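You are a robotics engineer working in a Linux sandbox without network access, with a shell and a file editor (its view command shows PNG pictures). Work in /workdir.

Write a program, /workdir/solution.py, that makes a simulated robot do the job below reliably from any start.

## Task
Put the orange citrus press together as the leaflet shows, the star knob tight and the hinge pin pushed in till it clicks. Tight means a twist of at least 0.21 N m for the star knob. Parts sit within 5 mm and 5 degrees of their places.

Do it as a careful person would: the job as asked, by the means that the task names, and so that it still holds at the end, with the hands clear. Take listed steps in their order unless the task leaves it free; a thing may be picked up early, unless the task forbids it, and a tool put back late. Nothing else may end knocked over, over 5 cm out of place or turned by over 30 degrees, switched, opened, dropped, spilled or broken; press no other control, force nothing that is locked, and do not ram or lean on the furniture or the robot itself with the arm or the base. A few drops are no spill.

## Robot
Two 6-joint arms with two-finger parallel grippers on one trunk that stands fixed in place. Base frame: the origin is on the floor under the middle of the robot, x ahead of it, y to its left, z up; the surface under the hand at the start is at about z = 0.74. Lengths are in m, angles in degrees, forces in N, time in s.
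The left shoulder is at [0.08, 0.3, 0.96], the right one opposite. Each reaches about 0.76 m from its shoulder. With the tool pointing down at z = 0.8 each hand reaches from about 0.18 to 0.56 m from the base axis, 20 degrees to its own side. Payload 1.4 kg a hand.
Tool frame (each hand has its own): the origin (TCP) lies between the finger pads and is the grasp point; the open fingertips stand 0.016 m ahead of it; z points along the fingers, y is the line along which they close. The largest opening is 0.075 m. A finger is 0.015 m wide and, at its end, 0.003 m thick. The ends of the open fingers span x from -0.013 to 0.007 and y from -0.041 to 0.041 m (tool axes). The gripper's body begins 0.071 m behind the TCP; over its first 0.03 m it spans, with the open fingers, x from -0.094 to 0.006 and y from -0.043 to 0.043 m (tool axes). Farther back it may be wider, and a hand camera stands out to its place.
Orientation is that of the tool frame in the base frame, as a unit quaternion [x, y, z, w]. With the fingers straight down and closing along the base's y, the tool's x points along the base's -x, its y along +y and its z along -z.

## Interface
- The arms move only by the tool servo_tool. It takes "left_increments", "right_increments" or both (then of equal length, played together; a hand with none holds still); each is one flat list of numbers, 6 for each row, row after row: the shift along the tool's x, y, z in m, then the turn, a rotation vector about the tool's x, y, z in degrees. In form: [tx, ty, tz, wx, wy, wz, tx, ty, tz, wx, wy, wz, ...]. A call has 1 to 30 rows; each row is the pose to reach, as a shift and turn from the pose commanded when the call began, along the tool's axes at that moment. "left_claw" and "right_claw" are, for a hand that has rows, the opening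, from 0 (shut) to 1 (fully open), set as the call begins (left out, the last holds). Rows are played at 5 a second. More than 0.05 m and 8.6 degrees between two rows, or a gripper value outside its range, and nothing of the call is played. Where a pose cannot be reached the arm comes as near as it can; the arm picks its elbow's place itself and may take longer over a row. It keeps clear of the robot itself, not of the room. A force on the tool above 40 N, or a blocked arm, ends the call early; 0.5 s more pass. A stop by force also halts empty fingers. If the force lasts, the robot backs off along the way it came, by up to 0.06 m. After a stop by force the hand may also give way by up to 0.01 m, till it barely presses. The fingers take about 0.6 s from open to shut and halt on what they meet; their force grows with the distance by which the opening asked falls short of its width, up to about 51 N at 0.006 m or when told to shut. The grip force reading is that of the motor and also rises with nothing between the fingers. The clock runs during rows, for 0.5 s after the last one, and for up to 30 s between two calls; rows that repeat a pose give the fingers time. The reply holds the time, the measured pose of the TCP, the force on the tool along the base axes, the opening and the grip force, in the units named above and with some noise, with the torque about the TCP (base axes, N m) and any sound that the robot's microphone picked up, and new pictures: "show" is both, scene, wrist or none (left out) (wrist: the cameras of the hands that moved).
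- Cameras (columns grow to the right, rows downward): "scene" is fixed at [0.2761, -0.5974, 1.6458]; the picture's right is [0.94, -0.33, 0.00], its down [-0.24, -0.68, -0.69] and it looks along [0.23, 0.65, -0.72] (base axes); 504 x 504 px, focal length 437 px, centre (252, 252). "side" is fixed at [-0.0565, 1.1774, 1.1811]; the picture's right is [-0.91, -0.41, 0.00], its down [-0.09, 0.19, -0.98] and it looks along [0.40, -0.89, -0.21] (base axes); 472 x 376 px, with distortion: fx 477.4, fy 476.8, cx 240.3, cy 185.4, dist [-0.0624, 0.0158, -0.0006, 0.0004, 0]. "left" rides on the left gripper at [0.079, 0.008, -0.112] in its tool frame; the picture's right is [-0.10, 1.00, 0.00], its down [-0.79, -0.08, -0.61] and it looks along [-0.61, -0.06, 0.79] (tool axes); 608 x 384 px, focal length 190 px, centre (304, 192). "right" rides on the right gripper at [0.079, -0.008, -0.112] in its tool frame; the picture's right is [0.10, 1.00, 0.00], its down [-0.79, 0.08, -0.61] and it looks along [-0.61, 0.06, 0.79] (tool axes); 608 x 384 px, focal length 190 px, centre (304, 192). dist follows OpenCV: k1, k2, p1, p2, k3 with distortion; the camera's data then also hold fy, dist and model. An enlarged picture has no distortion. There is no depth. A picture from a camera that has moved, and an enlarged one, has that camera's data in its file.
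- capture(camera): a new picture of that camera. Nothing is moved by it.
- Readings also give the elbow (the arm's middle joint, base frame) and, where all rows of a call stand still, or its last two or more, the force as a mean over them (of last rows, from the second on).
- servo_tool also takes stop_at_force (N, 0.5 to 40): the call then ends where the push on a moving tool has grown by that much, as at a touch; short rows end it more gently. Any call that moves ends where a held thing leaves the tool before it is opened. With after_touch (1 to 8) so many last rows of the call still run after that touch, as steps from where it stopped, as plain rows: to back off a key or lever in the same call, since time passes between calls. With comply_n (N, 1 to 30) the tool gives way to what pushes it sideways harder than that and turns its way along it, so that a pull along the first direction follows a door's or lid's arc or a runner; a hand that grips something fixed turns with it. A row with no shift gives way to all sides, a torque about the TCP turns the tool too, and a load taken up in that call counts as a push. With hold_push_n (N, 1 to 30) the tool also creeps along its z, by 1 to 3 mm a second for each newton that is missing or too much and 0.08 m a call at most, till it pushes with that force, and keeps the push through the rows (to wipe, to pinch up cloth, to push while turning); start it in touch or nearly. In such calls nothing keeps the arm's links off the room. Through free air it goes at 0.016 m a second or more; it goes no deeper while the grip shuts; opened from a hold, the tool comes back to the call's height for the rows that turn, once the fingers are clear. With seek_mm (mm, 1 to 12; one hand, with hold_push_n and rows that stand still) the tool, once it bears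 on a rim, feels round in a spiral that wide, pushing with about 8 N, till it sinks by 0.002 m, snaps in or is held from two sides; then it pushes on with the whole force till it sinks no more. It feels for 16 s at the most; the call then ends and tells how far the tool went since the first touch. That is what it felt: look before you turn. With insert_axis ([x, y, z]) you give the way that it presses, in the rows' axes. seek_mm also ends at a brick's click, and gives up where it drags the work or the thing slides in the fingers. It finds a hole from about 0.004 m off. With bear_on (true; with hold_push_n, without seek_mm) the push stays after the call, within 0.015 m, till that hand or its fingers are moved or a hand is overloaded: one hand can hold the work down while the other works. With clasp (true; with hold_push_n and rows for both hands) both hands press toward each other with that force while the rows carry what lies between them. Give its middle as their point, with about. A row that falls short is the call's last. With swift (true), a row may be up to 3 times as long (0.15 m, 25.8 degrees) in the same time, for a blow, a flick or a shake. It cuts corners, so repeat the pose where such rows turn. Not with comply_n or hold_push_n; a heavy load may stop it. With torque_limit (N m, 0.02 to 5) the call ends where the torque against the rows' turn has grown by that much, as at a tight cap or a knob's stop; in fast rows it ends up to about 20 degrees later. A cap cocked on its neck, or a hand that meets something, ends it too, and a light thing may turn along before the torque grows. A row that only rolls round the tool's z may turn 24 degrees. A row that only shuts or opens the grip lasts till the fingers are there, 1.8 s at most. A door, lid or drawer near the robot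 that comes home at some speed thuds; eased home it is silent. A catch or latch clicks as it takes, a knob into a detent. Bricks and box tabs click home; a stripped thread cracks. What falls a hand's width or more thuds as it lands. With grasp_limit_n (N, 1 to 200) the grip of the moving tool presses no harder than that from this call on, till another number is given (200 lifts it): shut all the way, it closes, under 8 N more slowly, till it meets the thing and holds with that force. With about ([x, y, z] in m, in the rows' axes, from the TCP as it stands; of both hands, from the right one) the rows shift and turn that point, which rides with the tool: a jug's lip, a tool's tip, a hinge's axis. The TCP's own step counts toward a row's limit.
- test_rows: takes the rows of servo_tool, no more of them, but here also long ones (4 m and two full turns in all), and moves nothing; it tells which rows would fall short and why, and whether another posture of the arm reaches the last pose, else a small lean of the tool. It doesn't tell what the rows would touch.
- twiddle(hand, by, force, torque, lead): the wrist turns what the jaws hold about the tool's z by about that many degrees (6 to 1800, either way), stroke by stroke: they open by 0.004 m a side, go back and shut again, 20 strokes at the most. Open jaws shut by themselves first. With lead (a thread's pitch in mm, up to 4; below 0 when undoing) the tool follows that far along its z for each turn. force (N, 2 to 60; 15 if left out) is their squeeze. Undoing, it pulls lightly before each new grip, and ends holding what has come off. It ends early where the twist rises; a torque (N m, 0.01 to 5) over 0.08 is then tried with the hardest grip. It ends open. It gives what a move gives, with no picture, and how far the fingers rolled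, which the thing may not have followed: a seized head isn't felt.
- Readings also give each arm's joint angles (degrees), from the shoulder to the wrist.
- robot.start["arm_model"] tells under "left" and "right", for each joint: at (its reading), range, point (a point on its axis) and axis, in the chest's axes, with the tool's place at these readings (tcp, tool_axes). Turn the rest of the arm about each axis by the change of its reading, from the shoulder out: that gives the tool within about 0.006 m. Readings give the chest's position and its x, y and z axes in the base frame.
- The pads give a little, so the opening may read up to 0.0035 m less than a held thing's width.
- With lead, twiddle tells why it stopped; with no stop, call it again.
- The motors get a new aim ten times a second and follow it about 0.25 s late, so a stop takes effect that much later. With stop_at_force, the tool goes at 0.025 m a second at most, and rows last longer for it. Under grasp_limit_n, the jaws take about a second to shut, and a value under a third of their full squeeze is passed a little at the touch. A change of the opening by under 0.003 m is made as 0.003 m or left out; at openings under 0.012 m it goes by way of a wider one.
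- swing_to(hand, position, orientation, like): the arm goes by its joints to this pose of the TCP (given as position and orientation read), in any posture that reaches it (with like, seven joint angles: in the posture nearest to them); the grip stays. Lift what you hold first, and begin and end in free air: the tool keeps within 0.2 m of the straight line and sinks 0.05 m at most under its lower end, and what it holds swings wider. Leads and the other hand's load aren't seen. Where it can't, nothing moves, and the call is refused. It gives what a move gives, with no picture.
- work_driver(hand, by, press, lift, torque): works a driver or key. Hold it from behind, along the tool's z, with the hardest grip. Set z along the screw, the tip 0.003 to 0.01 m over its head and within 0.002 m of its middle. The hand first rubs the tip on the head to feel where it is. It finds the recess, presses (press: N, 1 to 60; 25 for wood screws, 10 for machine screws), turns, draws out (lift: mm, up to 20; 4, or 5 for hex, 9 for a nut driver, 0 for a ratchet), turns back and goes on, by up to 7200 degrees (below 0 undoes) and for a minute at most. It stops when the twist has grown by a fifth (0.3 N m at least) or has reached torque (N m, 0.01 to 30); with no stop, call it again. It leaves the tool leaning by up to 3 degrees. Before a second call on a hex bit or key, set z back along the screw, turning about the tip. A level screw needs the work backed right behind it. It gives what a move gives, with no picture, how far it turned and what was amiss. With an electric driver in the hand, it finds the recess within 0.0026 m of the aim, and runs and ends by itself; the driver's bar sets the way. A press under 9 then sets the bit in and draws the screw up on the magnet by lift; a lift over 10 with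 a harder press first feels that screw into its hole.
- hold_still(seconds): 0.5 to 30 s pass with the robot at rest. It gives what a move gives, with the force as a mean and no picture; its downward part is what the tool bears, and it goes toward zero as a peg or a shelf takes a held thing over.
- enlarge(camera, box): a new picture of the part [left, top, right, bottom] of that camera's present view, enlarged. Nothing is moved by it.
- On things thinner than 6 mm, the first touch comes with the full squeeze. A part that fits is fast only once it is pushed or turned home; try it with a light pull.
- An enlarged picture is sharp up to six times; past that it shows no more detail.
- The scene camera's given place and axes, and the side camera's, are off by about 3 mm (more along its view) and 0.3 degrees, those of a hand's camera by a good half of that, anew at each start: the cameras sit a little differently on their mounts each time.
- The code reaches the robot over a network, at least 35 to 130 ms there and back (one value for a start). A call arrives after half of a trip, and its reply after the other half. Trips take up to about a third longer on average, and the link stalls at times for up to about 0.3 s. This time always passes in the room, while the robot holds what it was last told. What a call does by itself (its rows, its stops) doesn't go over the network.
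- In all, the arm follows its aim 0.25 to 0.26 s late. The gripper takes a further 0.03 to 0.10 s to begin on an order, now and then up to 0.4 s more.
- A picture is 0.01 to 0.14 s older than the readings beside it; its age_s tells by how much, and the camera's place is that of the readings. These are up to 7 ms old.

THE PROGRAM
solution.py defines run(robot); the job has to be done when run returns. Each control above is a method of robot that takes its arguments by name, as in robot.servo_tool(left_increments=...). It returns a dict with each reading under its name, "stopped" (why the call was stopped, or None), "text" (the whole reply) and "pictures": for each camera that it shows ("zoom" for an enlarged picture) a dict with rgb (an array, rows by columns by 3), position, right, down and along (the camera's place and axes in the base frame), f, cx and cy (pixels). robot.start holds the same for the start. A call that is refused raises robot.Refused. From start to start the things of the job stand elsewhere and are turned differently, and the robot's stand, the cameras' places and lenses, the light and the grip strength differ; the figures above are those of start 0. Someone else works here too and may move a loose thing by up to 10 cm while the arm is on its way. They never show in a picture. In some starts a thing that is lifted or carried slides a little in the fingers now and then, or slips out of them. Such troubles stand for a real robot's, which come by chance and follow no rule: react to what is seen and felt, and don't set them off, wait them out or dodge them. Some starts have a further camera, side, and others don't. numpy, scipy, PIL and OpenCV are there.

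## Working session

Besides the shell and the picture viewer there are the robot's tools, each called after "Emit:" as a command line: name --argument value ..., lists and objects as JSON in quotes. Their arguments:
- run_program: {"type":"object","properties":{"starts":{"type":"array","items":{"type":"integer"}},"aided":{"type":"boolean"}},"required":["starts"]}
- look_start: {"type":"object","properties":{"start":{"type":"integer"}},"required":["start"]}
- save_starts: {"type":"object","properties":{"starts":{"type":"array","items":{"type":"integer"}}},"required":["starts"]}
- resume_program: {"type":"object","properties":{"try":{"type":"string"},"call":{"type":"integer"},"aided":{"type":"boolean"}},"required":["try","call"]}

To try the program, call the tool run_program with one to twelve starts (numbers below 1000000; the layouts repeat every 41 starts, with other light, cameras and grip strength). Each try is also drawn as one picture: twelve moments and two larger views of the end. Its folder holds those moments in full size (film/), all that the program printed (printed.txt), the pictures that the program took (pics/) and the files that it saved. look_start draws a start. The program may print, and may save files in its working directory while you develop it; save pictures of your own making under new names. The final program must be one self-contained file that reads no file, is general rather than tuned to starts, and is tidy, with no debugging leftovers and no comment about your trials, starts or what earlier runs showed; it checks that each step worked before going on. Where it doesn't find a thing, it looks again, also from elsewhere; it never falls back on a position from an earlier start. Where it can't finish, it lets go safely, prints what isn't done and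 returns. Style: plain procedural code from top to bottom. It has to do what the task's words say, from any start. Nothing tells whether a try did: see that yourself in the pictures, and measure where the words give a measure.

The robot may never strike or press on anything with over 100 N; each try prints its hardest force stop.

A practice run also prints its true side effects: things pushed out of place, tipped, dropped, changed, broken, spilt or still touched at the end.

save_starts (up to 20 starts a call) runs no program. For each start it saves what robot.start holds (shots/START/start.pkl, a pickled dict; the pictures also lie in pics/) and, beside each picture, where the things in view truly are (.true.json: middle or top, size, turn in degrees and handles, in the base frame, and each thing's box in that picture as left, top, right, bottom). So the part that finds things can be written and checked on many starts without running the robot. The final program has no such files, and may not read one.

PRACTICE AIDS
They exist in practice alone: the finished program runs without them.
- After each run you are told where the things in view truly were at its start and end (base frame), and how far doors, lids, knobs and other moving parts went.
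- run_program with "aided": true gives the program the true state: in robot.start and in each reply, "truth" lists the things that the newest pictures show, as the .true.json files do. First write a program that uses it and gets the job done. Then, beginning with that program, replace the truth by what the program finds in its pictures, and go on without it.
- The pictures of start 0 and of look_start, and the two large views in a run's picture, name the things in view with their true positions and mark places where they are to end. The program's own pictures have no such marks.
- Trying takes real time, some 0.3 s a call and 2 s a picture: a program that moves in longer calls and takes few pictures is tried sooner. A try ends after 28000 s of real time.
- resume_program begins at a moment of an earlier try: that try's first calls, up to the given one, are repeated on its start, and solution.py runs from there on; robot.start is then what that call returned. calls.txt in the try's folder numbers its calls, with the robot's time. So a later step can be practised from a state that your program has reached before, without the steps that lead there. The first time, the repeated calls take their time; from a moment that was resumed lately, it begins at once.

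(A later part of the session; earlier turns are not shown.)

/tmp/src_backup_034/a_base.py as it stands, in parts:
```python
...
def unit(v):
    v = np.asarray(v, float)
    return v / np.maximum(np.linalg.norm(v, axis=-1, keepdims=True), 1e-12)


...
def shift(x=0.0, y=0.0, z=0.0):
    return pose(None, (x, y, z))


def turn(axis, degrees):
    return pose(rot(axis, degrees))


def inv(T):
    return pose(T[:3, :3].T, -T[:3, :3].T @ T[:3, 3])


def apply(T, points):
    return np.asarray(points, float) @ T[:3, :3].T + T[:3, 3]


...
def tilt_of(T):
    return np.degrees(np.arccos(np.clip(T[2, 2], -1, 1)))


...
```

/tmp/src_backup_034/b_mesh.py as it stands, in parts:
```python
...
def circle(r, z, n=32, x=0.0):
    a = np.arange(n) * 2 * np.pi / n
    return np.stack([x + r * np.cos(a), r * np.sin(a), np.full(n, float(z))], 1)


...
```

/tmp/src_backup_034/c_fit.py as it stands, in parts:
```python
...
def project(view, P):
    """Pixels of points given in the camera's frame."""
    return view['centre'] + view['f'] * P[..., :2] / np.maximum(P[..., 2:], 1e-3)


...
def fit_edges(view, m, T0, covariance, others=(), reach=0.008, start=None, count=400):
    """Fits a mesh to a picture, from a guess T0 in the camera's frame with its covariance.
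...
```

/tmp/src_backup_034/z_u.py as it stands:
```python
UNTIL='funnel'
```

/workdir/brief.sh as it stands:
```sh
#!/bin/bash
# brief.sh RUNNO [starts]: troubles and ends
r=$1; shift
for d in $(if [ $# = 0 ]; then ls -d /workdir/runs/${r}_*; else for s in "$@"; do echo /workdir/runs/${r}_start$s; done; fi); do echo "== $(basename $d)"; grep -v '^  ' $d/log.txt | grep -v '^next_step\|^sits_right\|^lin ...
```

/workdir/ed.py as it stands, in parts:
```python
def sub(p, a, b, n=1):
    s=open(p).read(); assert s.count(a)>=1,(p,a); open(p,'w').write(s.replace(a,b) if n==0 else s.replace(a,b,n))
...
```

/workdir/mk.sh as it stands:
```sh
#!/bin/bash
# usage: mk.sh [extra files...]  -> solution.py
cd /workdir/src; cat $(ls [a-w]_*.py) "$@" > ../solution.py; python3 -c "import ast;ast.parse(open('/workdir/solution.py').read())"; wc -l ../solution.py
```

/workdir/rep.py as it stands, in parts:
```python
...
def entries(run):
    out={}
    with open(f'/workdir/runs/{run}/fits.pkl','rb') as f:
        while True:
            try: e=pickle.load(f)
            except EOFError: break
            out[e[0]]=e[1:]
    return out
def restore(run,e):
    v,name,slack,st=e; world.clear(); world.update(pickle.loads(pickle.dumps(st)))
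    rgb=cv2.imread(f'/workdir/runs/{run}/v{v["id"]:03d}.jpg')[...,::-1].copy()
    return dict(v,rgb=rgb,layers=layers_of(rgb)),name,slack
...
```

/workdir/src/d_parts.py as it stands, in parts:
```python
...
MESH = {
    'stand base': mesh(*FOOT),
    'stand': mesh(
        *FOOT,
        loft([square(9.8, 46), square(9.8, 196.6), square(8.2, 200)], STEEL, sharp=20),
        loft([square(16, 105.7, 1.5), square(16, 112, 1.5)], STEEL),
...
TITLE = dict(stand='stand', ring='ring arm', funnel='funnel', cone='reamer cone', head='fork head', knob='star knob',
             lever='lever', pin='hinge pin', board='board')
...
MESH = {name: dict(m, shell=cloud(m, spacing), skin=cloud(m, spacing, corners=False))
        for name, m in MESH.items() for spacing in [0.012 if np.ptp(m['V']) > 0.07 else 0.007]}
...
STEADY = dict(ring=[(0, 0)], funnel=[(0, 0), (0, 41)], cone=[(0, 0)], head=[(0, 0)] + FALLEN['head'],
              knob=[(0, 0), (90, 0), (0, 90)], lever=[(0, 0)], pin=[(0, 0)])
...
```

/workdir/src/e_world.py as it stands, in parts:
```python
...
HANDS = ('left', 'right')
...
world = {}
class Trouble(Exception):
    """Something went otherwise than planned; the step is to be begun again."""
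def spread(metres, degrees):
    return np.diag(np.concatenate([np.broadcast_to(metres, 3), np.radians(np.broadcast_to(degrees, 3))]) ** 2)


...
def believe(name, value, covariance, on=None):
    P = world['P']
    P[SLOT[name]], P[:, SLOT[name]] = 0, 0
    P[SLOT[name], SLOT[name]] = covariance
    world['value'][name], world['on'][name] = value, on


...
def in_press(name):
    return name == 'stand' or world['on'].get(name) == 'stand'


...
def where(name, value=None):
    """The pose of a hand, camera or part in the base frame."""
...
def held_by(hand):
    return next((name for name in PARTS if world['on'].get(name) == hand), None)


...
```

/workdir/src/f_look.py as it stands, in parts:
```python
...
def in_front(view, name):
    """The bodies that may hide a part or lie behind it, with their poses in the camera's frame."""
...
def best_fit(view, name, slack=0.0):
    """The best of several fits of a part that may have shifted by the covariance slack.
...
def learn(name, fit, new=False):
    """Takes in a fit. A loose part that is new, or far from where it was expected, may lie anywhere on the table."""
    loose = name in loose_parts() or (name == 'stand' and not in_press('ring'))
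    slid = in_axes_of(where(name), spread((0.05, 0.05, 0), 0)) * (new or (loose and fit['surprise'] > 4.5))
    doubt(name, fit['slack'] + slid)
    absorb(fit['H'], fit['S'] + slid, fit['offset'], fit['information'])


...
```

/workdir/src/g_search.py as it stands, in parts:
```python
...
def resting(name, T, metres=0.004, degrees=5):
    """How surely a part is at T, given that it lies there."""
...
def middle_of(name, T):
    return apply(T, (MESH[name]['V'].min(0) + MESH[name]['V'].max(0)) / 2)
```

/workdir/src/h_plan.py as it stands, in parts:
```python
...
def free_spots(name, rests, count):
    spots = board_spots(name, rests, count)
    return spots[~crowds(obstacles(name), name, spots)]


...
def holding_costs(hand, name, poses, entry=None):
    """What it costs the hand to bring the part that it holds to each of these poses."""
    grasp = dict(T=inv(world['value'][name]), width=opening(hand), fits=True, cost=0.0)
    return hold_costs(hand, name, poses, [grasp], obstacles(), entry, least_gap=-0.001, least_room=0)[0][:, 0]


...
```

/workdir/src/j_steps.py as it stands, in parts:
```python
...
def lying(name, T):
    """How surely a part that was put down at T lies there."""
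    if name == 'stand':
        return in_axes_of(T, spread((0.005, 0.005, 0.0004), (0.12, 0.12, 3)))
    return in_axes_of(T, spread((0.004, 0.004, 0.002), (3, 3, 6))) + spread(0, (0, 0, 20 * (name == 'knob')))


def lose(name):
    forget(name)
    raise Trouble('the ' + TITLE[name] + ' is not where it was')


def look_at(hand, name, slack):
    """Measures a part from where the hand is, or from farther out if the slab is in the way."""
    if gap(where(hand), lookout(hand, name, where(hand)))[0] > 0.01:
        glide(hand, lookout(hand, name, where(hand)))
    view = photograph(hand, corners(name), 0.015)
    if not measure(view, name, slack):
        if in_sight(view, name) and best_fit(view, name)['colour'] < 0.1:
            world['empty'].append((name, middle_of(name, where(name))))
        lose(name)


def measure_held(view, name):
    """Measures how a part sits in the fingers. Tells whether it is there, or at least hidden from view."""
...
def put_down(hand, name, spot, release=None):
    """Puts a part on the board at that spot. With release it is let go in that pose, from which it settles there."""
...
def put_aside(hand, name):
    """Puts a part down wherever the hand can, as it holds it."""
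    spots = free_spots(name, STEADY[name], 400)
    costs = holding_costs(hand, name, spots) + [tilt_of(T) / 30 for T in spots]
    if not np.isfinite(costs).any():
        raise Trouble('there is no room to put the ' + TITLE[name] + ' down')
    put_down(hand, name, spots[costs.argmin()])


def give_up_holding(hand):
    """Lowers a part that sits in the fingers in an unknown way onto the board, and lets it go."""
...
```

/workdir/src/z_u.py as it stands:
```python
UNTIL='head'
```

```bash
cd /workdir; cat > tflip.py <<'P'
import sys,glob,os
from rep import *
def ratio(v,T):
    top = 0.023 if (where(v['frame'])@T)[2,2]>0 else 0.0
    g=v['layers'][...,1]
    out=[]
    for r in (1.8,6.8):
        u,w=np.clip(project(v,apply(T,circle(r,1000*top,16)/1000)),0,v['size']-1).round().astype(int).T
        out.append(np.median(g[w,u]))
    return out[1]-out[0]
FL=shift(0,0,0.023)@turn('x',180)
for run in sys.argv[1:]:
    try: E=entries(run)
    except Exception as e: print(run,'none'); continue
    log=open(f'/workdir/runs/{run}/log.txt').read()
    import re
    ok={int(m[1]) for m in re.finditer(r'learn m(\d+)',log)}
    for n,e in E.items():
        if e[1]!='knob' or n not in ok: continue
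        v,name,slack=restore(run,e)
        if in_press('knob') or v['frame'].startswith('scene'): continue
        held=[h for h in HANDS if held_by(h)=='knob']
        t=tilt_of(where('knob'))
        if 30<t<150 or held: continue
        f=best_fit(v,name,slack)
        r=ratio(v,f['T'])
        Tw=where(v['frame'])@f['T']
        ang=np.degrees(np.arccos(abs(unit(f['T'][:3,3])@f['T'][:3,2])))
        believe('knob',Tw@FL,resting('knob',Tw@FL))
        g=best_fit(v,name)
        believe('knob',Tw,resting('knob',Tw))
        h=best_fit(v,name)
        print(run,n,'tilt%.0f ang%.0f sc%.2f same %.2f flip %.2f  hole %.2f'%(t,ang,f['score'],h['score'],g['score'],r),flush=True)
P
grep -n "learn" runs/041_start523/log.txt | head -3; python3 tflip.py 041_start523 $(ls -d runs/041_start* | grep -v 523 | xargs -n1 basename) 2>&1 | head -70
```

```text
12:    learn m1  
18:    learn m5  
24:    learn m9  
041_start523 215 tilt177 ang3 sc0.74 same 0.76 flip 0.78  hole 0.69
041_start523 217 tilt177 ang4 sc0.75 same 0.76 flip 0.77  hole 0.68
041_start523 220 tilt0 ang3 sc0.75 same 0.75 flip 0.74  hole 0.84
041_start523 241 tilt0 ang3 sc0.74 same 0.75 flip 0.73  hole 0.73
041_start523 247 tilt0 ang3 sc0.91 same 0.91 flip 0.89  hole 0.76
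041_start523 249 tilt0 ang24 sc0.65 same 0.65 flip 0.81  hole -0.24
041_start523 252 tilt3 ang24 sc0.61 same 0.62 flip 0.83  hole -0.54
041_start523 708 tilt0 ang20 sc0.76 same 0.76 flip 0.80  hole 0.66
041_start523 711 tilt1 ang23 sc0.71 same 0.71 flip 0.82  hole 0.65
041_start523 712 tilt2 ang26 sc0.62 same 0.64 flip 0.83  hole 0.06
041_start505 229 tilt1 ang26 sc0.79 same 0.80 flip 0.60  hole -0.04
041_start505 231 tilt1 ang26 sc0.79 same 0.79 flip 0.58  hole -0.03
041_start505 237 tilt0 ang26 sc0.84 same 0.84 flip 0.67  hole 0.05
041_start505 239 tilt1 ang25 sc0.81 same 0.81 flip 0.69  hole -0.03
041_start505 242 tilt1 ang25 sc0.80 same 0.80 flip 0.66  hole -0.04
041_start506 247 tilt1 ang21 sc0.77 same 0.78 flip 0.65  hole 0.01
041_start506 250 tilt1 ang23 sc0.79 same 0.79 flip 0.61  hole 0.05
041_start506 252 tilt1 ang23 sc0.78 same 0.78 flip 0.61  hole 0.07
041_start507 235 tilt1 ang26 sc0.80 same 0.81 flip 0.60  hole -0.02
041_start507 237 tilt1 ang27 sc0.78 same 0.80 flip 0.56  hole -0.03
041_start507 239 tilt1 ang26 sc0.79 same 0.80 flip 0.58  hole -0.02
041_start509 269 tilt1 ang26 sc0.85 same 0.85 flip 0.62  hole 0.02
041_start511 234 tilt0 ang60 sc0.72 same 0.74 flip 0.27  hole 0.02
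041_start511 251 tilt1 ang23 sc0.84 same 0.84 flip 0.73  hole 0.01
041_start511 252 tilt1 ang26 sc0.84 same 0.84 flip 0.64  hole -0.01
041_start511 258 tilt0 ang26 sc0.84 same 0.84 flip 0.58  hole 0.06
041_start511 261 tilt1 ang23 sc0.83 same 0.83 flip 0.65  hole 0.03
041_start511 263 tilt1 ang24 sc0.84 same 0.84 flip 0.63  hole -0.03
041_start512 226 tilt4 ang22 sc0.76 same 0.77 flip 0.68  hole 0.02
041_start512 227 tilt1 ang25 sc0.83 same 0.83 flip 0.71  hole -0.02
041_start512 229 tilt1 ang26 sc0.82 same 0.83 flip 0.69  hole -0.01
041_start512 235 tilt0 ang25 sc0.88 same 0.88 flip 0.65  hole 0.02
041_start512 237 tilt1 ang25 sc0.85 same 0.85 flip 0.66  hole 0.02
041_start512 239 tilt1 ang25 sc0.85 same 0.86 flip 0.63  hole 0.03
041_start514 283 tilt2 ang22 sc0.78 same 0.78 flip 0.68  hole 0.01
041_start514 284 tilt0 ang26 sc0.80 same 0.80 flip 0.63  hole 0.04
041_start514 290 tilt0 ang24 sc0.87 same 0.87 flip 0.67  hole 0.04
041_start514 292 tilt0 ang27 sc0.82 same 0.82 flip 0.58  hole -0.04
041_start514 295 tilt1 ang26 sc0.83 same 0.83 flip 0.59  hole -0.02
041_start516 241 tilt2 ang22 sc0.73 same 0.73 flip 0.62  hole 0.08
041_start516 246 tilt0 ang25 sc0.83 same 0.83 flip 0.62  hole 0.05
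041_start516 248 tilt1 ang25 sc0.83 same 0.84 flip 0.62  hole 0.02
041_start518 266 tilt1 ang24 sc0.85 same 0.86 flip 0.68  hole 0.02
041_start520 249 tilt3 ang25 sc0.85 same 0.86 flip 0.66  hole 0.04
041_start520 251 tilt2 ang26 sc0.85 same 0.85 flip 0.64  hole 0.04
041_start520 257 tilt0 ang26 sc0.87 same 0.87 flip 0.61  hole 0.08
041_start520 259 tilt1 ang25 sc0.86 same 0.87 flip 0.67  hole 0.04
041_start520 261 tilt1 ang26 sc0.87 same 0.87 flip 0.62  hole 0.01
041_start526 273 tilt0 ang2 sc0.94 same 0.94 flip 0.93  hole -0.03
041_start526 275 tilt0 ang25 sc0.85 same 0.85 flip 0.64  hole 0.04
```

```bash
cd /workdir; cat > tflip2.py <<'P'
import sys,glob,os,re
from rep import *
FL=shift(0,0,0.023)@turn('x',180)
for run in sys.argv[1:]:
    try: E=entries(run)
    except Exception as e: print(run,'none'); continue
    log=open(f'/workdir/runs/{run}/log.txt').read()
    ok={int(m[1]) for m in re.finditer(r'learn m(\d+)',log)}
    out=[]
    for n,e in E.items():
        if e[1]!='knob' or n not in ok: continue
        v,name,slack=restore(run,e)
        if in_press('knob') or v['frame'].startswith('scene'): continue
        held=[h for h in HANDS if held_by(h)=='knob']
        t=tilt_of(where('knob'))
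        if 30<t<150 or held: continue
        f=best_fit(v,name,slack); learn(name,f)
        T=inv(where(v['frame']))@where('knob')
        ang=np.degrees(np.arccos(abs(unit(T[:3,3])@T[:3,2])))
        s=[fit_edges(v,MESH['knob'],g,spread(0.004,2),in_front(v,'knob'),0.008)[2] for g in (T,T@FL)]
        out.append('%s%.0f:%+.2f'%('U' if t<90 else 'D',ang,s[1]-s[0]))
    print(run,' '.join(out),flush=True)
P
python3 tflip2.py $(ls -d runs/041_start* runs/038_start* runs/037_start* | xargs -n1 basename) 2>&1 | head -70
```

```text
037_start435 U27:-0.27 U27:-0.26 U25:-0.20 U26:-0.18
037_start439 U25:-0.17
037_start463 U75:-0.26 U25:-0.13 U26:-0.15
037_start474 U55:-0.47 U26:-0.22 U26:-0.21
037_start476 U26:-0.23 U24:-0.17 U26:-0.19
037_start480 U25:-0.18 U24:-0.17 U26:-0.23
037_start481 U25:-0.16 U26:-0.20 U25:-0.21 U26:-0.21
037_start483 U25:-0.20 U26:-0.24 U25:-0.22 U26:-0.21 U25:-0.21 U25:-0.21
037_start484 U30:-0.30 U26:-0.23 U26:-0.22 U26:-0.21
037_start488 U25:-0.18 U24:-0.17 U26:-0.20
037_start489 U23:-0.15 U26:-0.20
037_start490 U26:-0.23 U26:-0.22 U26:-0.22 U26:-0.21 U27:-0.24 U26:-0.23
038_start492 U23:-0.10 U23:-0.13 U25:-0.19
038_start493 U59:-0.48 U24:-0.16 U26:-0.20
038_start494 U24:-0.10 U25:-0.09 U25:-0.19 U26:-0.20 U26:-0.18
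038_start495 U22:-0.13 U25:-0.21 U24:-0.17 U24:-0.17 U26:-0.23
038_start496 U25:-0.21 U26:-0.23 U25:-0.18 U24:-0.14 U26:-0.19 U26:-0.18
038_start497 U13:-0.02 U15:-0.04 U26:-0.15 U25:-0.21
038_start498 U25:-0.17
038_start499 
038_start500 U25:-0.15 U26:-0.18
038_start501 U18:-0.09 U20:-0.11 U24:-0.16 U23:-0.14
038_start503 U23:-0.11 U24:-0.14 U26:-0.18 U26:-0.24 U25:-0.18 U24:-0.17
038_start529 U26:-0.23 U26:-0.22 U27:-0.23 U27:-0.22
041_start505 U26:-0.18 U26:-0.19 U26:-0.22 U25:-0.16 U25:-0.17
041_start506 U21:-0.10 U23:-0.15 U23:-0.14
041_start507 U26:-0.19 U27:-0.20 U26:-0.20
041_start509 U26:-0.21
041_start511 U60:-0.49 U23:-0.14 U26:-0.24 U26:-0.23 U23:-0.15 U24:-0.18
041_start512 U22:-0.10 U25:-0.16 U26:-0.20 U25:-0.21 U25:-0.18 U25:-0.20
041_start514 U22:-0.12 U26:-0.20 U24:-0.18 U27:-0.23 U26:-0.21
041_start516 U22:-0.13 U25:-0.21 U25:-0.21
041_start518 U24:-0.15
041_start520 U25:-0.22 U26:-0.24 U26:-0.23 U25:-0.19 U26:-0.22
041_start523 D3:+0.01 D4:+0.01 U3:+0.00 U3:-0.01 U3:-0.02 U24:+0.15 U24:+0.21 U20:+0.03 U23:+0.11 U26:+0.19
041_start526 U2:-0.02 U25:-0.20
```

```bash
cd /workdir; python3 - <<'P'
from ed import sub
sub('src/j_steps.py','''def look_at(hand, name, slack):
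''','''def check_way_up(view):
    """Along its axis the knob has the same outline either way up, so each new picture is tried both ways."""
    eye, others = where(view['frame']), in_front(view, 'knob')
    guesses = inv(eye) @ where('knob') @ np.array([np.eye(4), shift(0, 0, 0.023) @ turn('x', 180)])
    (_, _, as_is, _), (T, _, over, _) = (fit_edges(view, MESH['knob'], G, spread(0.004, 2), others) for G in guesses)
    if over > as_is + 0.07:
        believe('knob', eye @ T, lying('knob', eye @ T))
        raise Trouble('the star knob lies the other way up')


def look_at(hand, name, slack):
''')
sub('src/j_steps.py','''            world['empty'].append((name, middle_of(name, where(name))))
        lose(name)
''','''            world['empty'].append((name, middle_of(name, where(name))))
        lose(name)
    if name == 'knob':
        check_way_up(view)
''')
sub('src/j_steps.py','''    """Puts a part down wherever the hand can, as it holds it."""
    spots = free_spots(name, STEADY[name], 400)
    costs = holding_costs(hand, name, spots) + [tilt_of(T) / 30 for T in spots]
    if not np.isfinite(costs).any():
        raise Trouble('there is no room to put the ' + TITLE[name] + ' down')
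    put_down(hand, name, spots[costs.argmin()])
''','''    """Puts a part down wherever the hand can, as it holds it. The small parts may come to lie in any way."""
    spots = free_spots(name, STEADY[name], 400)
    costs = holding_costs(hand, name, spots) + [tilt_of(T) / 30 for T in spots]
    if np.isfinite(costs).any():
        return put_down(hand, name, spots[costs.argmin()])
    if name in ('head', 'knob', 'pin'):
        give_up_holding(hand)
    raise Trouble('there is no good way to put the ' + TITLE[name] + ' down')
''')
P
awk 'length>120' src/[a-w]_*.py; cat src/y_debug.py | head -95; cat mkres.py; cat src/z_until.py; grep -n "^24[0-5]" runs/041_start523/calls.txt | cut -c1-100
```

```text
# ================================================================ debug only
import time, pickle, traceback, copy, os
np.set_printoptions(precision=1, suppress=True, linewidth=220)
LOGF = open('log.txt', 'w', buffering=1)
DBG = dict(n=0, calls=0, truth={}, last=None)
TN = dict(ring='ring arm', head='fork head', lever='press lever', pin='hinge pin', knob='star knob', cone='reamer cone', funnel='juice funnel', stand='citrus press stand', board='parts board')
def log(*a): print(*a, file=LOGF)
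def _centre(n):
    V = MESH[n]['V']; lo = V.min(0)
    if n in ('stand', 'cone'): lo[2] = 0
    return (V.max(0) + lo) / 2
def _err(n):
    t = DBG['truth'].get(TN.get(n))
    if t is None or not known(n): return ''
    return 'err %s' % (1000 * (apply(where(n), _centre(n)) - t['centre']))
def _state(): return copy.deepcopy({k: v for k, v in world.items() if k not in ('robot', 'reply')} | dict(reply={k: v for k, v in world['reply'].items() if k not in ('pictures', 'truth')}))
class _Spy:
    def __init__(s, robot):
        s.robot, s.start, s.Refused = robot, robot.start, robot.Refused
        s.got(robot.start)
    def got(s, reply):
        tr = reply.get('truth'); DBG['t'] = reply.get('time_s', DBG.get('t', 0))
        if DBG['t'] > 1500: raise SystemError('time')
        if tr: DBG['truth'].update({t['name']: t for t in tr})
        for k in reply:
            if k not in DBG.setdefault('keys', set(reply)) and k not in ('pictures', 'truth') and not any(w in k for w in ('joints allow', 'mean force', 'times; it has', 'enlarged', 'fingers rolled', 'strokes', 'stops so far', 'stopped in row')): log('   EXTRA', k, reply[k])
        return reply
    def __getattr__(s, name):
        def call(**k):
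            DBG['calls'] += 1
            return s.got(getattr(s.robot, name)(**k))
        return call
_begin = begin
def begin(robot): _begin(_Spy(robot))
_servo = servo
def servo(hand, readings, width=None, onward=False, **options):
    r = _servo(hand, readings, width, onward, **options)
    D = world['reading'][hand]; B = readings[-1]
    log('  #%d s %s n%d %s%s%s off %s %.1f F%s tq%.2f w%.1f %s' % (DBG['calls'], hand[0], len(readings), 'on ' * onward, '' if width is None else 'w=%.0f ' % (1000 * width), ' '.join(map(str, options.values())),
        1000 * (D - B)[:3, 3], gap(D, B)[1], np.round(r[hand + '_wrist_force']).astype(int), r[hand + '_ft_torque'][2], 1000 * opening(hand), r['stopped'] or ''))
    return r
_enlarged = enlarged
def enlarged(camera, box):
    v = _enlarged(camera, box); v['id'] = DBG['calls']
    cv2.imwrite('v%03d.jpg' % v['id'], v['rgb'][..., ::-1], [1, 97])
    return v
_best_fit = best_fit
def best_fit(view, name, slack=0.0):
    t = time.process_time(); DBG['n'] += 1
    with open('fits.pkl', 'ab') as f: pickle.dump((DBG['n'], {k: view[k] for k in ('f', 'centre', 'size', 'camera', 'frame', 'id')}, name, slack, _state()), f)
    fit = _best_fit(view, name, slack); fit['n'] = DBG['n']; fit['T_'] = fit['T']
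    log('  m%d #%d %s %s%s %s sc%.2f ev%.0f su%.0f co%.2f len%.0f d%s%s %.1fs' % (DBG['n'], view['id'], view['frame'][0], name, '~' * int(np.ndim(slack) > 0), 'ok' if convincing(fit) else 'NO', fit['score'], fit['evidence'], fit['surprise'], fit['colour'], 1000 * fit['length'], 1000 * fit['offset'][:3], np.degrees(fit['offset'][3:]), time.process_time() - t))
    return fit
_learn = learn
def learn(name, fit, new=False):
    _learn(name, fit, new)
    log('    learn m%d %s %s' % (fit['n'], _err(name), 'off %.1f %.1f %.1f' % tuple(np.array(off_place(name)) * (1000, 1000, 1)) if name in MATE and known(MATE[name]) and known('stand') and np.linalg.norm((where(name) - place_of(name))[:3, 3]) < 0.13 else ''))
def _traced(name):
    f = globals()[name]
    def g(*a, **k):
        short = [x if isinstance(x, str) else ('lean%.0f w%.0f' % (np.degrees(np.arccos(-x['T'][2, 2])), 1000 * x['width']) if isinstance(x, dict) and 'T' in x else '%.4g' % x if isinstance(x, float) else '.') for x in a]
        log('%s(%s) #%d' % (name, ' '.join(short), DBG['calls'])); t = time.process_time()
        if name == 'next_step':
            with open('steps.pkl', 'ab') as h: pickle.dump((DBG['calls'], _state()), h)
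        r = f(*a, **k)
        if name.startswith(('choose', 'find')) and time.process_time() - t > 3: log('   cpu %.1fs' % (time.process_time() - t))
        return r
    globals()[name] = g
for _n in 'look_below straighten_lever feel_in sway_in lower push_through tighten start_thread next_step take put_down put_aside move_stand line_up bring slide_in leave find survey screw_down click_pin recover find_in_hand give_up_holding'.split():
    if _n in globals(): _traced(_n)
def _after(name, say):
    f = globals()[name]
    def g(*a, **k):
        r = f(*a, **k); log(*say(r, *a)); return r
    globals()[name] = g
_after('drag_to', lambda r, spot, *a: ('     drag', 1000 * (inv(spot @ STAND_MIDDLE) @ where('stand') @ STAND_MIDDLE)[:3, 3], rotvec(inv(spot) @ where('stand'))))
_after('holds_fast', lambda r, *a: ('   caught', r))
_after('squeeze', lambda r, hand, grasp, above: ('   squeeze', above, r, world['heard']))
def _trouble_init(s, text): Exception.__init__(s, text); log('TROUBLE', text)
Trouble.__init__ = _trouble_init
_run = run
def run(robot):
    t = time.time()
    try: _run(robot)
    except SystemError as e: log('STOP', e)
    except Exception:
        log(traceback.format_exc()); print(traceback.format_exc()[-200:])
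    log('END calls', DBG['calls'], 'sim %.0fs' % DBG['t'], 'fast', sorted(world['fast']), 'real %.0fs cpu %.0fs' % (time.time() - t, time.process_time()), 'fitted', [n for n in PARTS if world['on'].get(n) == 'stand'])
"""mkres.py RUNDIR CALL -> src/y_state.py (state at that next_step). Without CALL lists the calls."""
import sys,pickle,base64,zlib
f=open('runs/%s/steps.pkl'%sys.argv[1],'rb'); S=[]
try:
    while True: S.append(pickle.load(f))
except EOFError: pass
if len(sys.argv)<3: print([(c,[n[0] for n,o in s['on'].items() if o=='stand']) for c,s in S]); sys.exit()
if not [x for x in S if x[0]==int(sys.argv[2])]:
    f=open('runs/%s/fits.pkl'%sys.argv[1],'rb'); S=[]
    try:
        while True: e=pickle.load(f); S.append((e[1]['id'],e[4]))
    except EOFError: pass
c,s=[x for x in S if x[0]==int(sys.argv[2])][0]
open('src/y_state.py','w').write('''
import base64, zlib
def begin(robot):
    world.update({}, **pickle.loads(zlib.decompress(base64.b64decode(%r))))
    world['robot'] = _Spy(robot); DBG['calls'] = %d
_rise = rise
def rise(hand, by):
    DBG['rises'] = DBG.get('rises', 0) + 1
    if DBG['rises'] > 2: _rise(hand, by)
'''%(base64.b64encode(zlib.compress(pickle.dumps(s))).decode(),c))


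_next_step = next_step
def next_step():
    if is_done(UNTIL): raise SystemError('done')
    return _next_step()
240:240 325.5 s servo_tool
241:241 327.1 s servo_tool
242:242 327.2 s enlarge
243:243 332.2 s servo_tool
244:244 335.5 s servo_tool
245:245 335.6 s enlarge
```

```bash
cd /workdir; python3 mkres.py 041_start523 242; echo "UNTIL='knob'" > src/z_u.py; ./mk.sh y_debug.py y_state.py z_u.py z_until.py; python3 -c "import ast;ast.parse(open('solution.py').read())"
```

```text
2700 ../solution.py
```

Emit:
resume_program --try "041_start523" --call 242

```text
start 523: the program ran to its end; ended at 690 s after 173 calls; force stops 1, the hardest at 40 N; side effects: none; picture: runs/042_start523/film.png
truly, at the start (base frame, m): citrus press stand middle [0.473, 0.238, 0.85], turned 9.0 degrees; ring arm middle [0.484, -0.034, 0.767], turned -88.0 degrees; juice funnel middle [0.662, -0.256, 0.769], turned 6.0 degrees; reamer cone middle [0.408, -0.22, 0.769], turned 24.0 degrees; fork head middle [0.384, 0.052, 0.767], turned -87.0 degrees; press lever middle [0.644, 0.012, 0.786], turned 85.0 degrees; star knob middle [0.448, 0.14, 0.751], turned -122.0 degrees; hinge pin middle [0.384, -0.036, 0.759], turned -87.0 degrees; drying tray middle [0.422, -0.49, 0.756], turned -90.0 degrees; vent cap middle [0.52, -0.325, 0.75], turned -90.0 degrees; dried pineapple packet middle [0.4, 0.355, 0.753], turned -82.0 degrees; drying tray middle [0.617, -0.49, 0.756], turned -90.0 degrees; dryer lid middle [0.418, -0.76, 0.758], turned -90.0 degrees; parts board middle [0.501, -0.076, 0.744], turned -87.0 degrees; filler cap middle [0.38, 0.44, 0.749], turned -90.0 degrees
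truly, at the end (base frame, m): citrus press stand middle [0.405, 0.23, 0.85], turned -1.0 degrees; ring arm middle [0.406, 0.23, 0.87], turned -1.0 degrees; juice funnel middle [0.432, 0.229, 0.857], turned 50.0 degrees; reamer cone middle [0.432, 0.23, 0.887], turned 134.0 degrees; fork head middle [0.36, 0.231, 0.93], turned -1.0 degrees; press lever middle [0.644, 0.012, 0.786], turned 85.0 degrees; star knob middle [0.347, 0.231, 0.959], turned -12.0 degrees; hinge pin middle [0.384, -0.036, 0.759], turned -87.0 degrees; dried pineapple packet middle [0.4, 0.355, 0.753], turned -82.0 degrees; candied ginger tin middle [0.51, 0.358, 0.753], turned -105.0 degrees; filler cap middle [0.38, 0.44, 0.749], turned -90.0 degrees; chard marker middle [0.465, 0.475, 0.775], turned -90.0 degrees; kale marker middle [0.515, 0.475, 0.775], turned -90.0 degrees; level float middle [0.375, 0.515, 0.781], turned -90.0 degrees; berry bar middle [0.615, 0.35, 0.75], turned -96.0 degrees; lamp post middle [0.631, 0.448, 0.835], turned -90.0 degrees
```

```bash
cd /workdir; ./brief.sh 042 523; echo; grep -n "passed its limit" runs/042_start523/log.txt | cut -c1-200; for s in 505 506 507 509 511 512 514 516 518 520 526; do ./brief.sh 041 $s | cut -c1-520; done; grep -h EXTRA runs/041_start*/log.txt | cut -c1-100 | sort | uniq -c | sort -rn | head
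```

```text
== 042_start523
(l knob 0)242 !!star knob lies the other way up look_below(left)247 (l knob 150)247 v256 (r knob 40)264 !!star knob lies otherwise than it seemed look_below(right)271 (r knob 50)271 v281 (l knob 0)290 s screw_down(left)324 tight404 STOP done END calls 415 sim 690s fast ['knob'] real 1016s cpu 79s fitted ['ring', 'funnel', 'cone', 'head', 'knob'] 


== 041_start505
(l stand 10)20 (l ring 30)59 (r funnel 65)100 ~ (r cone 40)152 (r head 15)179 v187 (l head 20)196 !!fork head lost look_below(left)203 (l head 10)205 (r knob 0)238 v249 (l knob 0)257 s screw_down(left)286 tight369 (l lever 50)380 v390 (l lever 20)399 s s (r pin 0)446 v455 (l pin 10)463 push_through(l pin)490 click_pin()499 straighten_lever()518 END calls 521 sim 766s fast ['knob', 'lever', 'pin'] real 1623s cpu 119s fitted ['ring', 'funnel', 'cone', 'head', 'knob', 'lever', 'pin'] 

== 041_start506
(l stand 10)20 (l stand 0)60 (l ring 4)93 (r funnel 40)127 ~ (l cone 30)178 (l head 0)211 (l knob 0)242 s screw_down(left)273 tight352 (l lever 20)363 s s s (r pin 0)422 v433 (l pin 0)442 push_through(l pin)467 s push_through(l pin)500 s push_through(l pin)527 s push_through(l pin)558 s push_through(l pin)590 (l pin 10)611 push_through(l pin)632 click_pin()641 straighten_lever()660 END calls 669 sim 889s fast ['knob', 'lever', 'pin'] real 2063s cpu 115s fitted ['ring', 'funnel', 'cone', 'head', 'knob', 'lever', 'pi

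== 041_start507
(l stand 0)21 (l ring 4)67 !!ring arm lost look_below(left)71 (l ring 30)74 (r funnel 55)118 ~ (l cone 25)178 (l head 10)207 (l knob 0)240 s screw_down(left)267 tight342 (r lever 30)354 v368 (l lever 20)377 s (r pin 0)413 v425 (l pin 0)434 push_through(l pin)457 click_pin()467 straighten_lever()483 END calls 486 sim 734s fast ['knob', 'lever', 'pin'] real 1562s cpu 113s fitted ['ring', 'funnel', 'cone', 'head', 'knob', 'lever', 'pin'] 

== 041_start509
(l stand 20)22 (l stand 0)64 (l ring 4)102 (r funnel 65)142 ~ (l cone 25)207 (l head 0)242 (l knob 0)273 s screw_down(left)302 tight378 (l lever 20)389 s s (l pin 0)428 v437 (l pin 0)445 push_through(l pin)467 click_pin()477 straighten_lever()496 END calls 499 sim 699s fast ['knob', 'lever', 'pin'] real 1522s cpu 96s fitted ['ring', 'funnel', 'cone', 'head', 'knob', 'lever', 'pin'] 

== 041_start511
(l stand 10)26 (l ring 4)52 (r funnel 65)91 ~ (l cone 30)146 (l head 0)180 (l knob 50)212 !!star knob lost look_below(left)216 (r knob 0)218 v231 (l knob 0)240 s screw_down(left)270 tight354 (l lever 40)366 v374 (l lever 20)383 s s (l pin 0)424 v433 (l pin 0)441 push_through(l pin)463 click_pin()473 straighten_lever()491 END calls 494 sim 813s fast ['knob', 'lever', 'pin'] real 1762s cpu 155s fitted ['ring', 'funnel', 'cone', 'head', 'knob', 'lever', 'pin'] 

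== 041_start512
(l stand 10)24 (l ring 30)67 (r funnel 55)107 ~ (l cone 40)158 (l head 10)187 v195 (l head 30)204 (l knob 0)233 !!star knob lies otherwise than it seemed look_below(left)237 (r knob 0)237 v250 (l knob 0)258 s screw_down(left)289 tight368 (l lever 45)379 v387 (l lever 20)395 s (l pin 0)433 v445 (l pin 10)454 push_through(l pin)478 click_pin()486 straighten_lever()503 END calls 506 sim 777s fast ['knob', 'lever', 'pin'] real 1668s cpu 111s fitted ['ring', 'funnel', 'cone', 'head', 'knob', 'lever', 'pin'] 

== 041_start514
(l stand 30)20 (l stand 0)66 (l ring 30)103 (r funnel 50)141 ~ ~ (l cone 40)231 (l head 0)265 (r knob 0)293 v304 (l knob 0)312 s screw_down(left)349 tight432 (r lever 47)441 v452 (l lever 20)460 s (l pin 0)505 v517 (l pin 10)526 push_through(l pin)554 click_pin()563 straighten_lever()582 END calls 585 sim 837s fast ['knob', 'lever', 'pin'] real 1761s cpu 128s fitted ['ring', 'funnel', 'cone', 'head', 'knob', 'lever', 'pin'] 

== 041_start516
(l stand 10)24 (l stand 0)57 (r ring 30)92 (r funnel 35)136 ~ (r cone 35)174 (l head 10)202 (r knob 0)238 v248 (l knob 0)256 s screw_down(left)285 tight361 (l lever 50)373 v383 (l lever 20)391 s (r pin 0)423 v434 (l pin 0)443 push_through(l pin)465 click_pin()487 straighten_lever()506 END calls 509 sim 779s fast ['knob', 'lever', 'pin'] real 1659s cpu 123s fitted ['ring', 'funnel', 'cone', 'head', 'knob', 'lever', 'pin'] 

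== 041_start518
(l stand 10)20 (l ring 30)53 (r funnel 55)92 !!stand lost find_in_hand(r funnel)113 !!funnel has slid so far in the fingers that it cannot be fitted find_in_hand(r funnel)125 put_aside(r funnel)126 v126 (l funnel 55)135 ~ (l cone 35)179 (l head 10)208 (l knob 0)243 s s screw_down(left)287 tight363 (l lever 60)374 v384 (l lever 20)392 s s s (l pin 0)454 v462 (l pin 10)471 push_through(l pin)496 s push_through(l pin)524 click_pin()537 straighten_lever()554 END calls 565 sim 862s fast ['knob', 'lever', 'pin'] real 188

== 041_start520
(l stand 20)25 (l ring 30)57 (r funnel 90)91 v107 (l funnel 20)116 ~ (r cone 50)161 !!reamer cone is not in the fingers as it was find_in_hand(r cone)181 (l head 0)210 (r knob 0)242 v253 (l knob 0)261 s screw_down(left)290 tight364 (r lever 61)375 v385 (l lever 20)394 s (r pin 10)431 v442 (l pin 10)450 push_through(l pin)477 click_pin()489 straighten_lever()508 END calls 520 sim 840s fast ['knob', 'lever', 'pin'] real 1739s cpu 145s fitted ['ring', 'funnel', 'cone', 'head', 'knob', 'lever', 'pin'] 

== 041_start526
(l stand 10)24 (l stand 0)61 (l ring 4)101 (r funnel 45)141 ~ (l cone 35)180 (l head 10)211 v219 (l head 30)227 (r knob 70)259 v270 (l knob 40)278 v291 (l knob 0)299 s screw_down(left)327 tight403 (r lever 47)414 v428 (l lever 20)437 s s (r pin 10)485 v495 (l pin 10)503 push_through(l pin)530 click_pin()540 straighten_lever()559 END calls 562 sim 882s fast ['knob', 'lever', 'pin'] real 1791s cpu 162s fitted ['ring', 'funnel', 'cone', 'head', 'knob', 'lever', 'pin'] 

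     11    EXTRA heard snap
      1    EXTRA left hand out of reach, approached as far as the arm can row 2 (row 2: joint 4 at its end (
```

```bash
cd /workdir; cp -r src backup/src_042; ./mk.sh; awk 'length>120' solution.py; python3 - <<'P'
import ast,re,collections
s=open('solution.py').read(); t=ast.parse(s)
names=collections.Counter(n.id for n in ast.walk(t) if isinstance(n,ast.Name) and isinstance(n.ctx,ast.Load))
for n in t.body:
    if isinstance(n,(ast.FunctionDef,ast.ClassDef)) and not names[n.name]: print('unused',n.name)
    if isinstance(n,ast.Assign):
        for x in ast.walk(n):
            if isinstance(x,ast.Name) and isinstance(x.ctx,ast.Store) and not names[x.id]: print('unused',x.id)
    if isinstance(n,(ast.Import,ast.ImportFrom)):
        for a in n.names:
            if not names[(a.asname or a.name)]: print('unused import',a.name)
d=collections.Counter(n.name for n in t.body if isinstance(n,ast.FunctionDef)); print([k for k,v in d.items() if v>1])
for f in ast.walk(t):
    if isinstance(f,ast.FunctionDef):
        loads={x.id for x in ast.walk(f) if isinstance(x,ast.Name) and isinstance(x.ctx,ast.Load)}
        for a in f.args.args:
            if a.arg not in loads: print('unused arg',f.name,a.arg)
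        for x in ast.walk(f):
            if isinstance(x,ast.Name) and isinstance(x.ctx,ast.Store) and x.id not in loads and x.id!='_': print('unused var',f.name,x.id)
P
grep -n -i "open(\|truth\|trial\|layout\|debug\|print(\|earlier run\|TODO" solution.py; sed -n 1,40p solution.py
```

```text
2594 ../solution.py
[]
unused var candidates score
unused var stand_is_handy angle
2594:        print('Not done: ' + ', '.join(undone or ['setting the lever straight']) + '.', *troubles[-1:])
"""Puts the citrus press together: ring arm, funnel, reamer cone, fork head, star knob, lever and hinge pin.

The parts are found by fitting models of them to the pictures. The stand is slid to where the arms can work above it.
Each part is then taken, put down for another grasp if need be, and steered into its fit by the hand's camera.
"""
import numpy as np
import cv2
from scipy.spatial import cKDTree
from scipy.spatial.transform import Rotation


# ---------------------------------------------------------------- poses

UP = np.array([0.0, 0.0, 1.0])


def rot(axis, degrees):
    """Rotation matrix about 'x', 'y', 'z' or a vector."""
    if isinstance(axis, str):
        axis = np.eye(3)['xyz'.index(axis)]
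    return cv2.Rodrigues(unit(axis) * np.radians(degrees))[0]


def unit(v):
    v = np.asarray(v, float)
    return v / np.maximum(np.linalg.norm(v, axis=-1, keepdims=True), 1e-12)


def pose(R=None, p=(0, 0, 0)):
    T = np.eye(4)
    if R is not None:
        T[:3, :3] = R
    T[:3, 3] = p
    return T


def shift(x=0.0, y=0.0, z=0.0):
    return pose(None, (x, y, z))
```

```bash
cd /workdir; ls runs | sed 's/.*start//' | sort -n | uniq | tr '\n' ' '
```

```text
0 1 2 3 4 5 6 7 8 10 11 12 14 16 20 21 22 23 30 31 34 35 36 37 41 42 43 44 45 46 47 48 49 50 51 52 53 54 55 56 57 58 59 60 61 62 63 64 65 66 67 68 69 70 71 72 73 74 75 76 77 78 79 80 86 92 105 106 109 110 112 118 146 169 176 178 187 195 198 199 228 240 287 290 291 292 293 296 299 300 301 302 304 305 306 307 308 310 311 315 318 321 322 323 351 359 411 412 417 418 420 421 426 432 435 436 437 439 463 474 476 480 481 483 484 488 489 490 492 493 494 495 496 497 498 499 500 501 503 505 506 507 509 511 512 514 516 518 520 523 526 529 
```

```bash
cd /workdir; grep -n -A8 "def stand_is_handy" src/h_plan.py; grep -n "for score, T in found" src/g_search.py
```

```text
437:def stand_is_handy():
438-    distance, angle = gap(where('stand') @ STAND_MIDDLE, stand_path(where('stand'), 0)[-1] @ STAND_MIDDLE)
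439-    return distance < 0.014 and abs(yaw_of(where('stand'))) < 20
80:    for score, T in found:
```

```bash
cd /workdir; sed -i 's/    distance, angle = gap(where(.stand.) @ STAND_MIDDLE, stand_path/    distance, _ = gap(where('"'"'stand'"'"') @ STAND_MIDDLE, stand_path/' src/h_plan.py; sed -i 's/    for score, T in found:/    for _, T in found:/' src/g_search.py; tail -3 src/h_plan.py; ./mk.sh y_debug.py; timeout 200 python3 fake.py 10 2>&1 | tail -3; ./mk.sh; rm -rf backup/src_042; cp -r src backup/src_042; cp solution.py backup/solution_final_a.py; md5sum solution.py; tail -3 solution.py
```

```text
def stand_is_handy():
    distance, _ = gap(where('stand') @ STAND_MIDDLE, stand_path(where('stand'), 0)[-1] @ STAND_MIDDLE)
    return distance < 0.014 and abs(yaw_of(where('stand'))) < 20
2684 ../solution.py
   EXTRA heard snap
  #405 s l n23  off [0. 0. 0.] 0.0 F[0 0 0] tq0.95 w40.0 
END calls 405 sim 470s fast ['knob', 'lever', 'pin'] real 84s cpu 86s fitted ['ring', 'funnel', 'cone', 'head', 'knob', 'lever', 'pin']
2594 ../solution.py
833e7d2ad815066e656cafb51335f8ee  solution.py
    undone = [TITLE[name] for name in PARTS[1:] if not is_done(name)]
    if undone or 'lever' not in world['fast']:
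        print('Not done: ' + ', '.join(undone or ['setting the lever straight']) + '.', *troubles[-1:])
```

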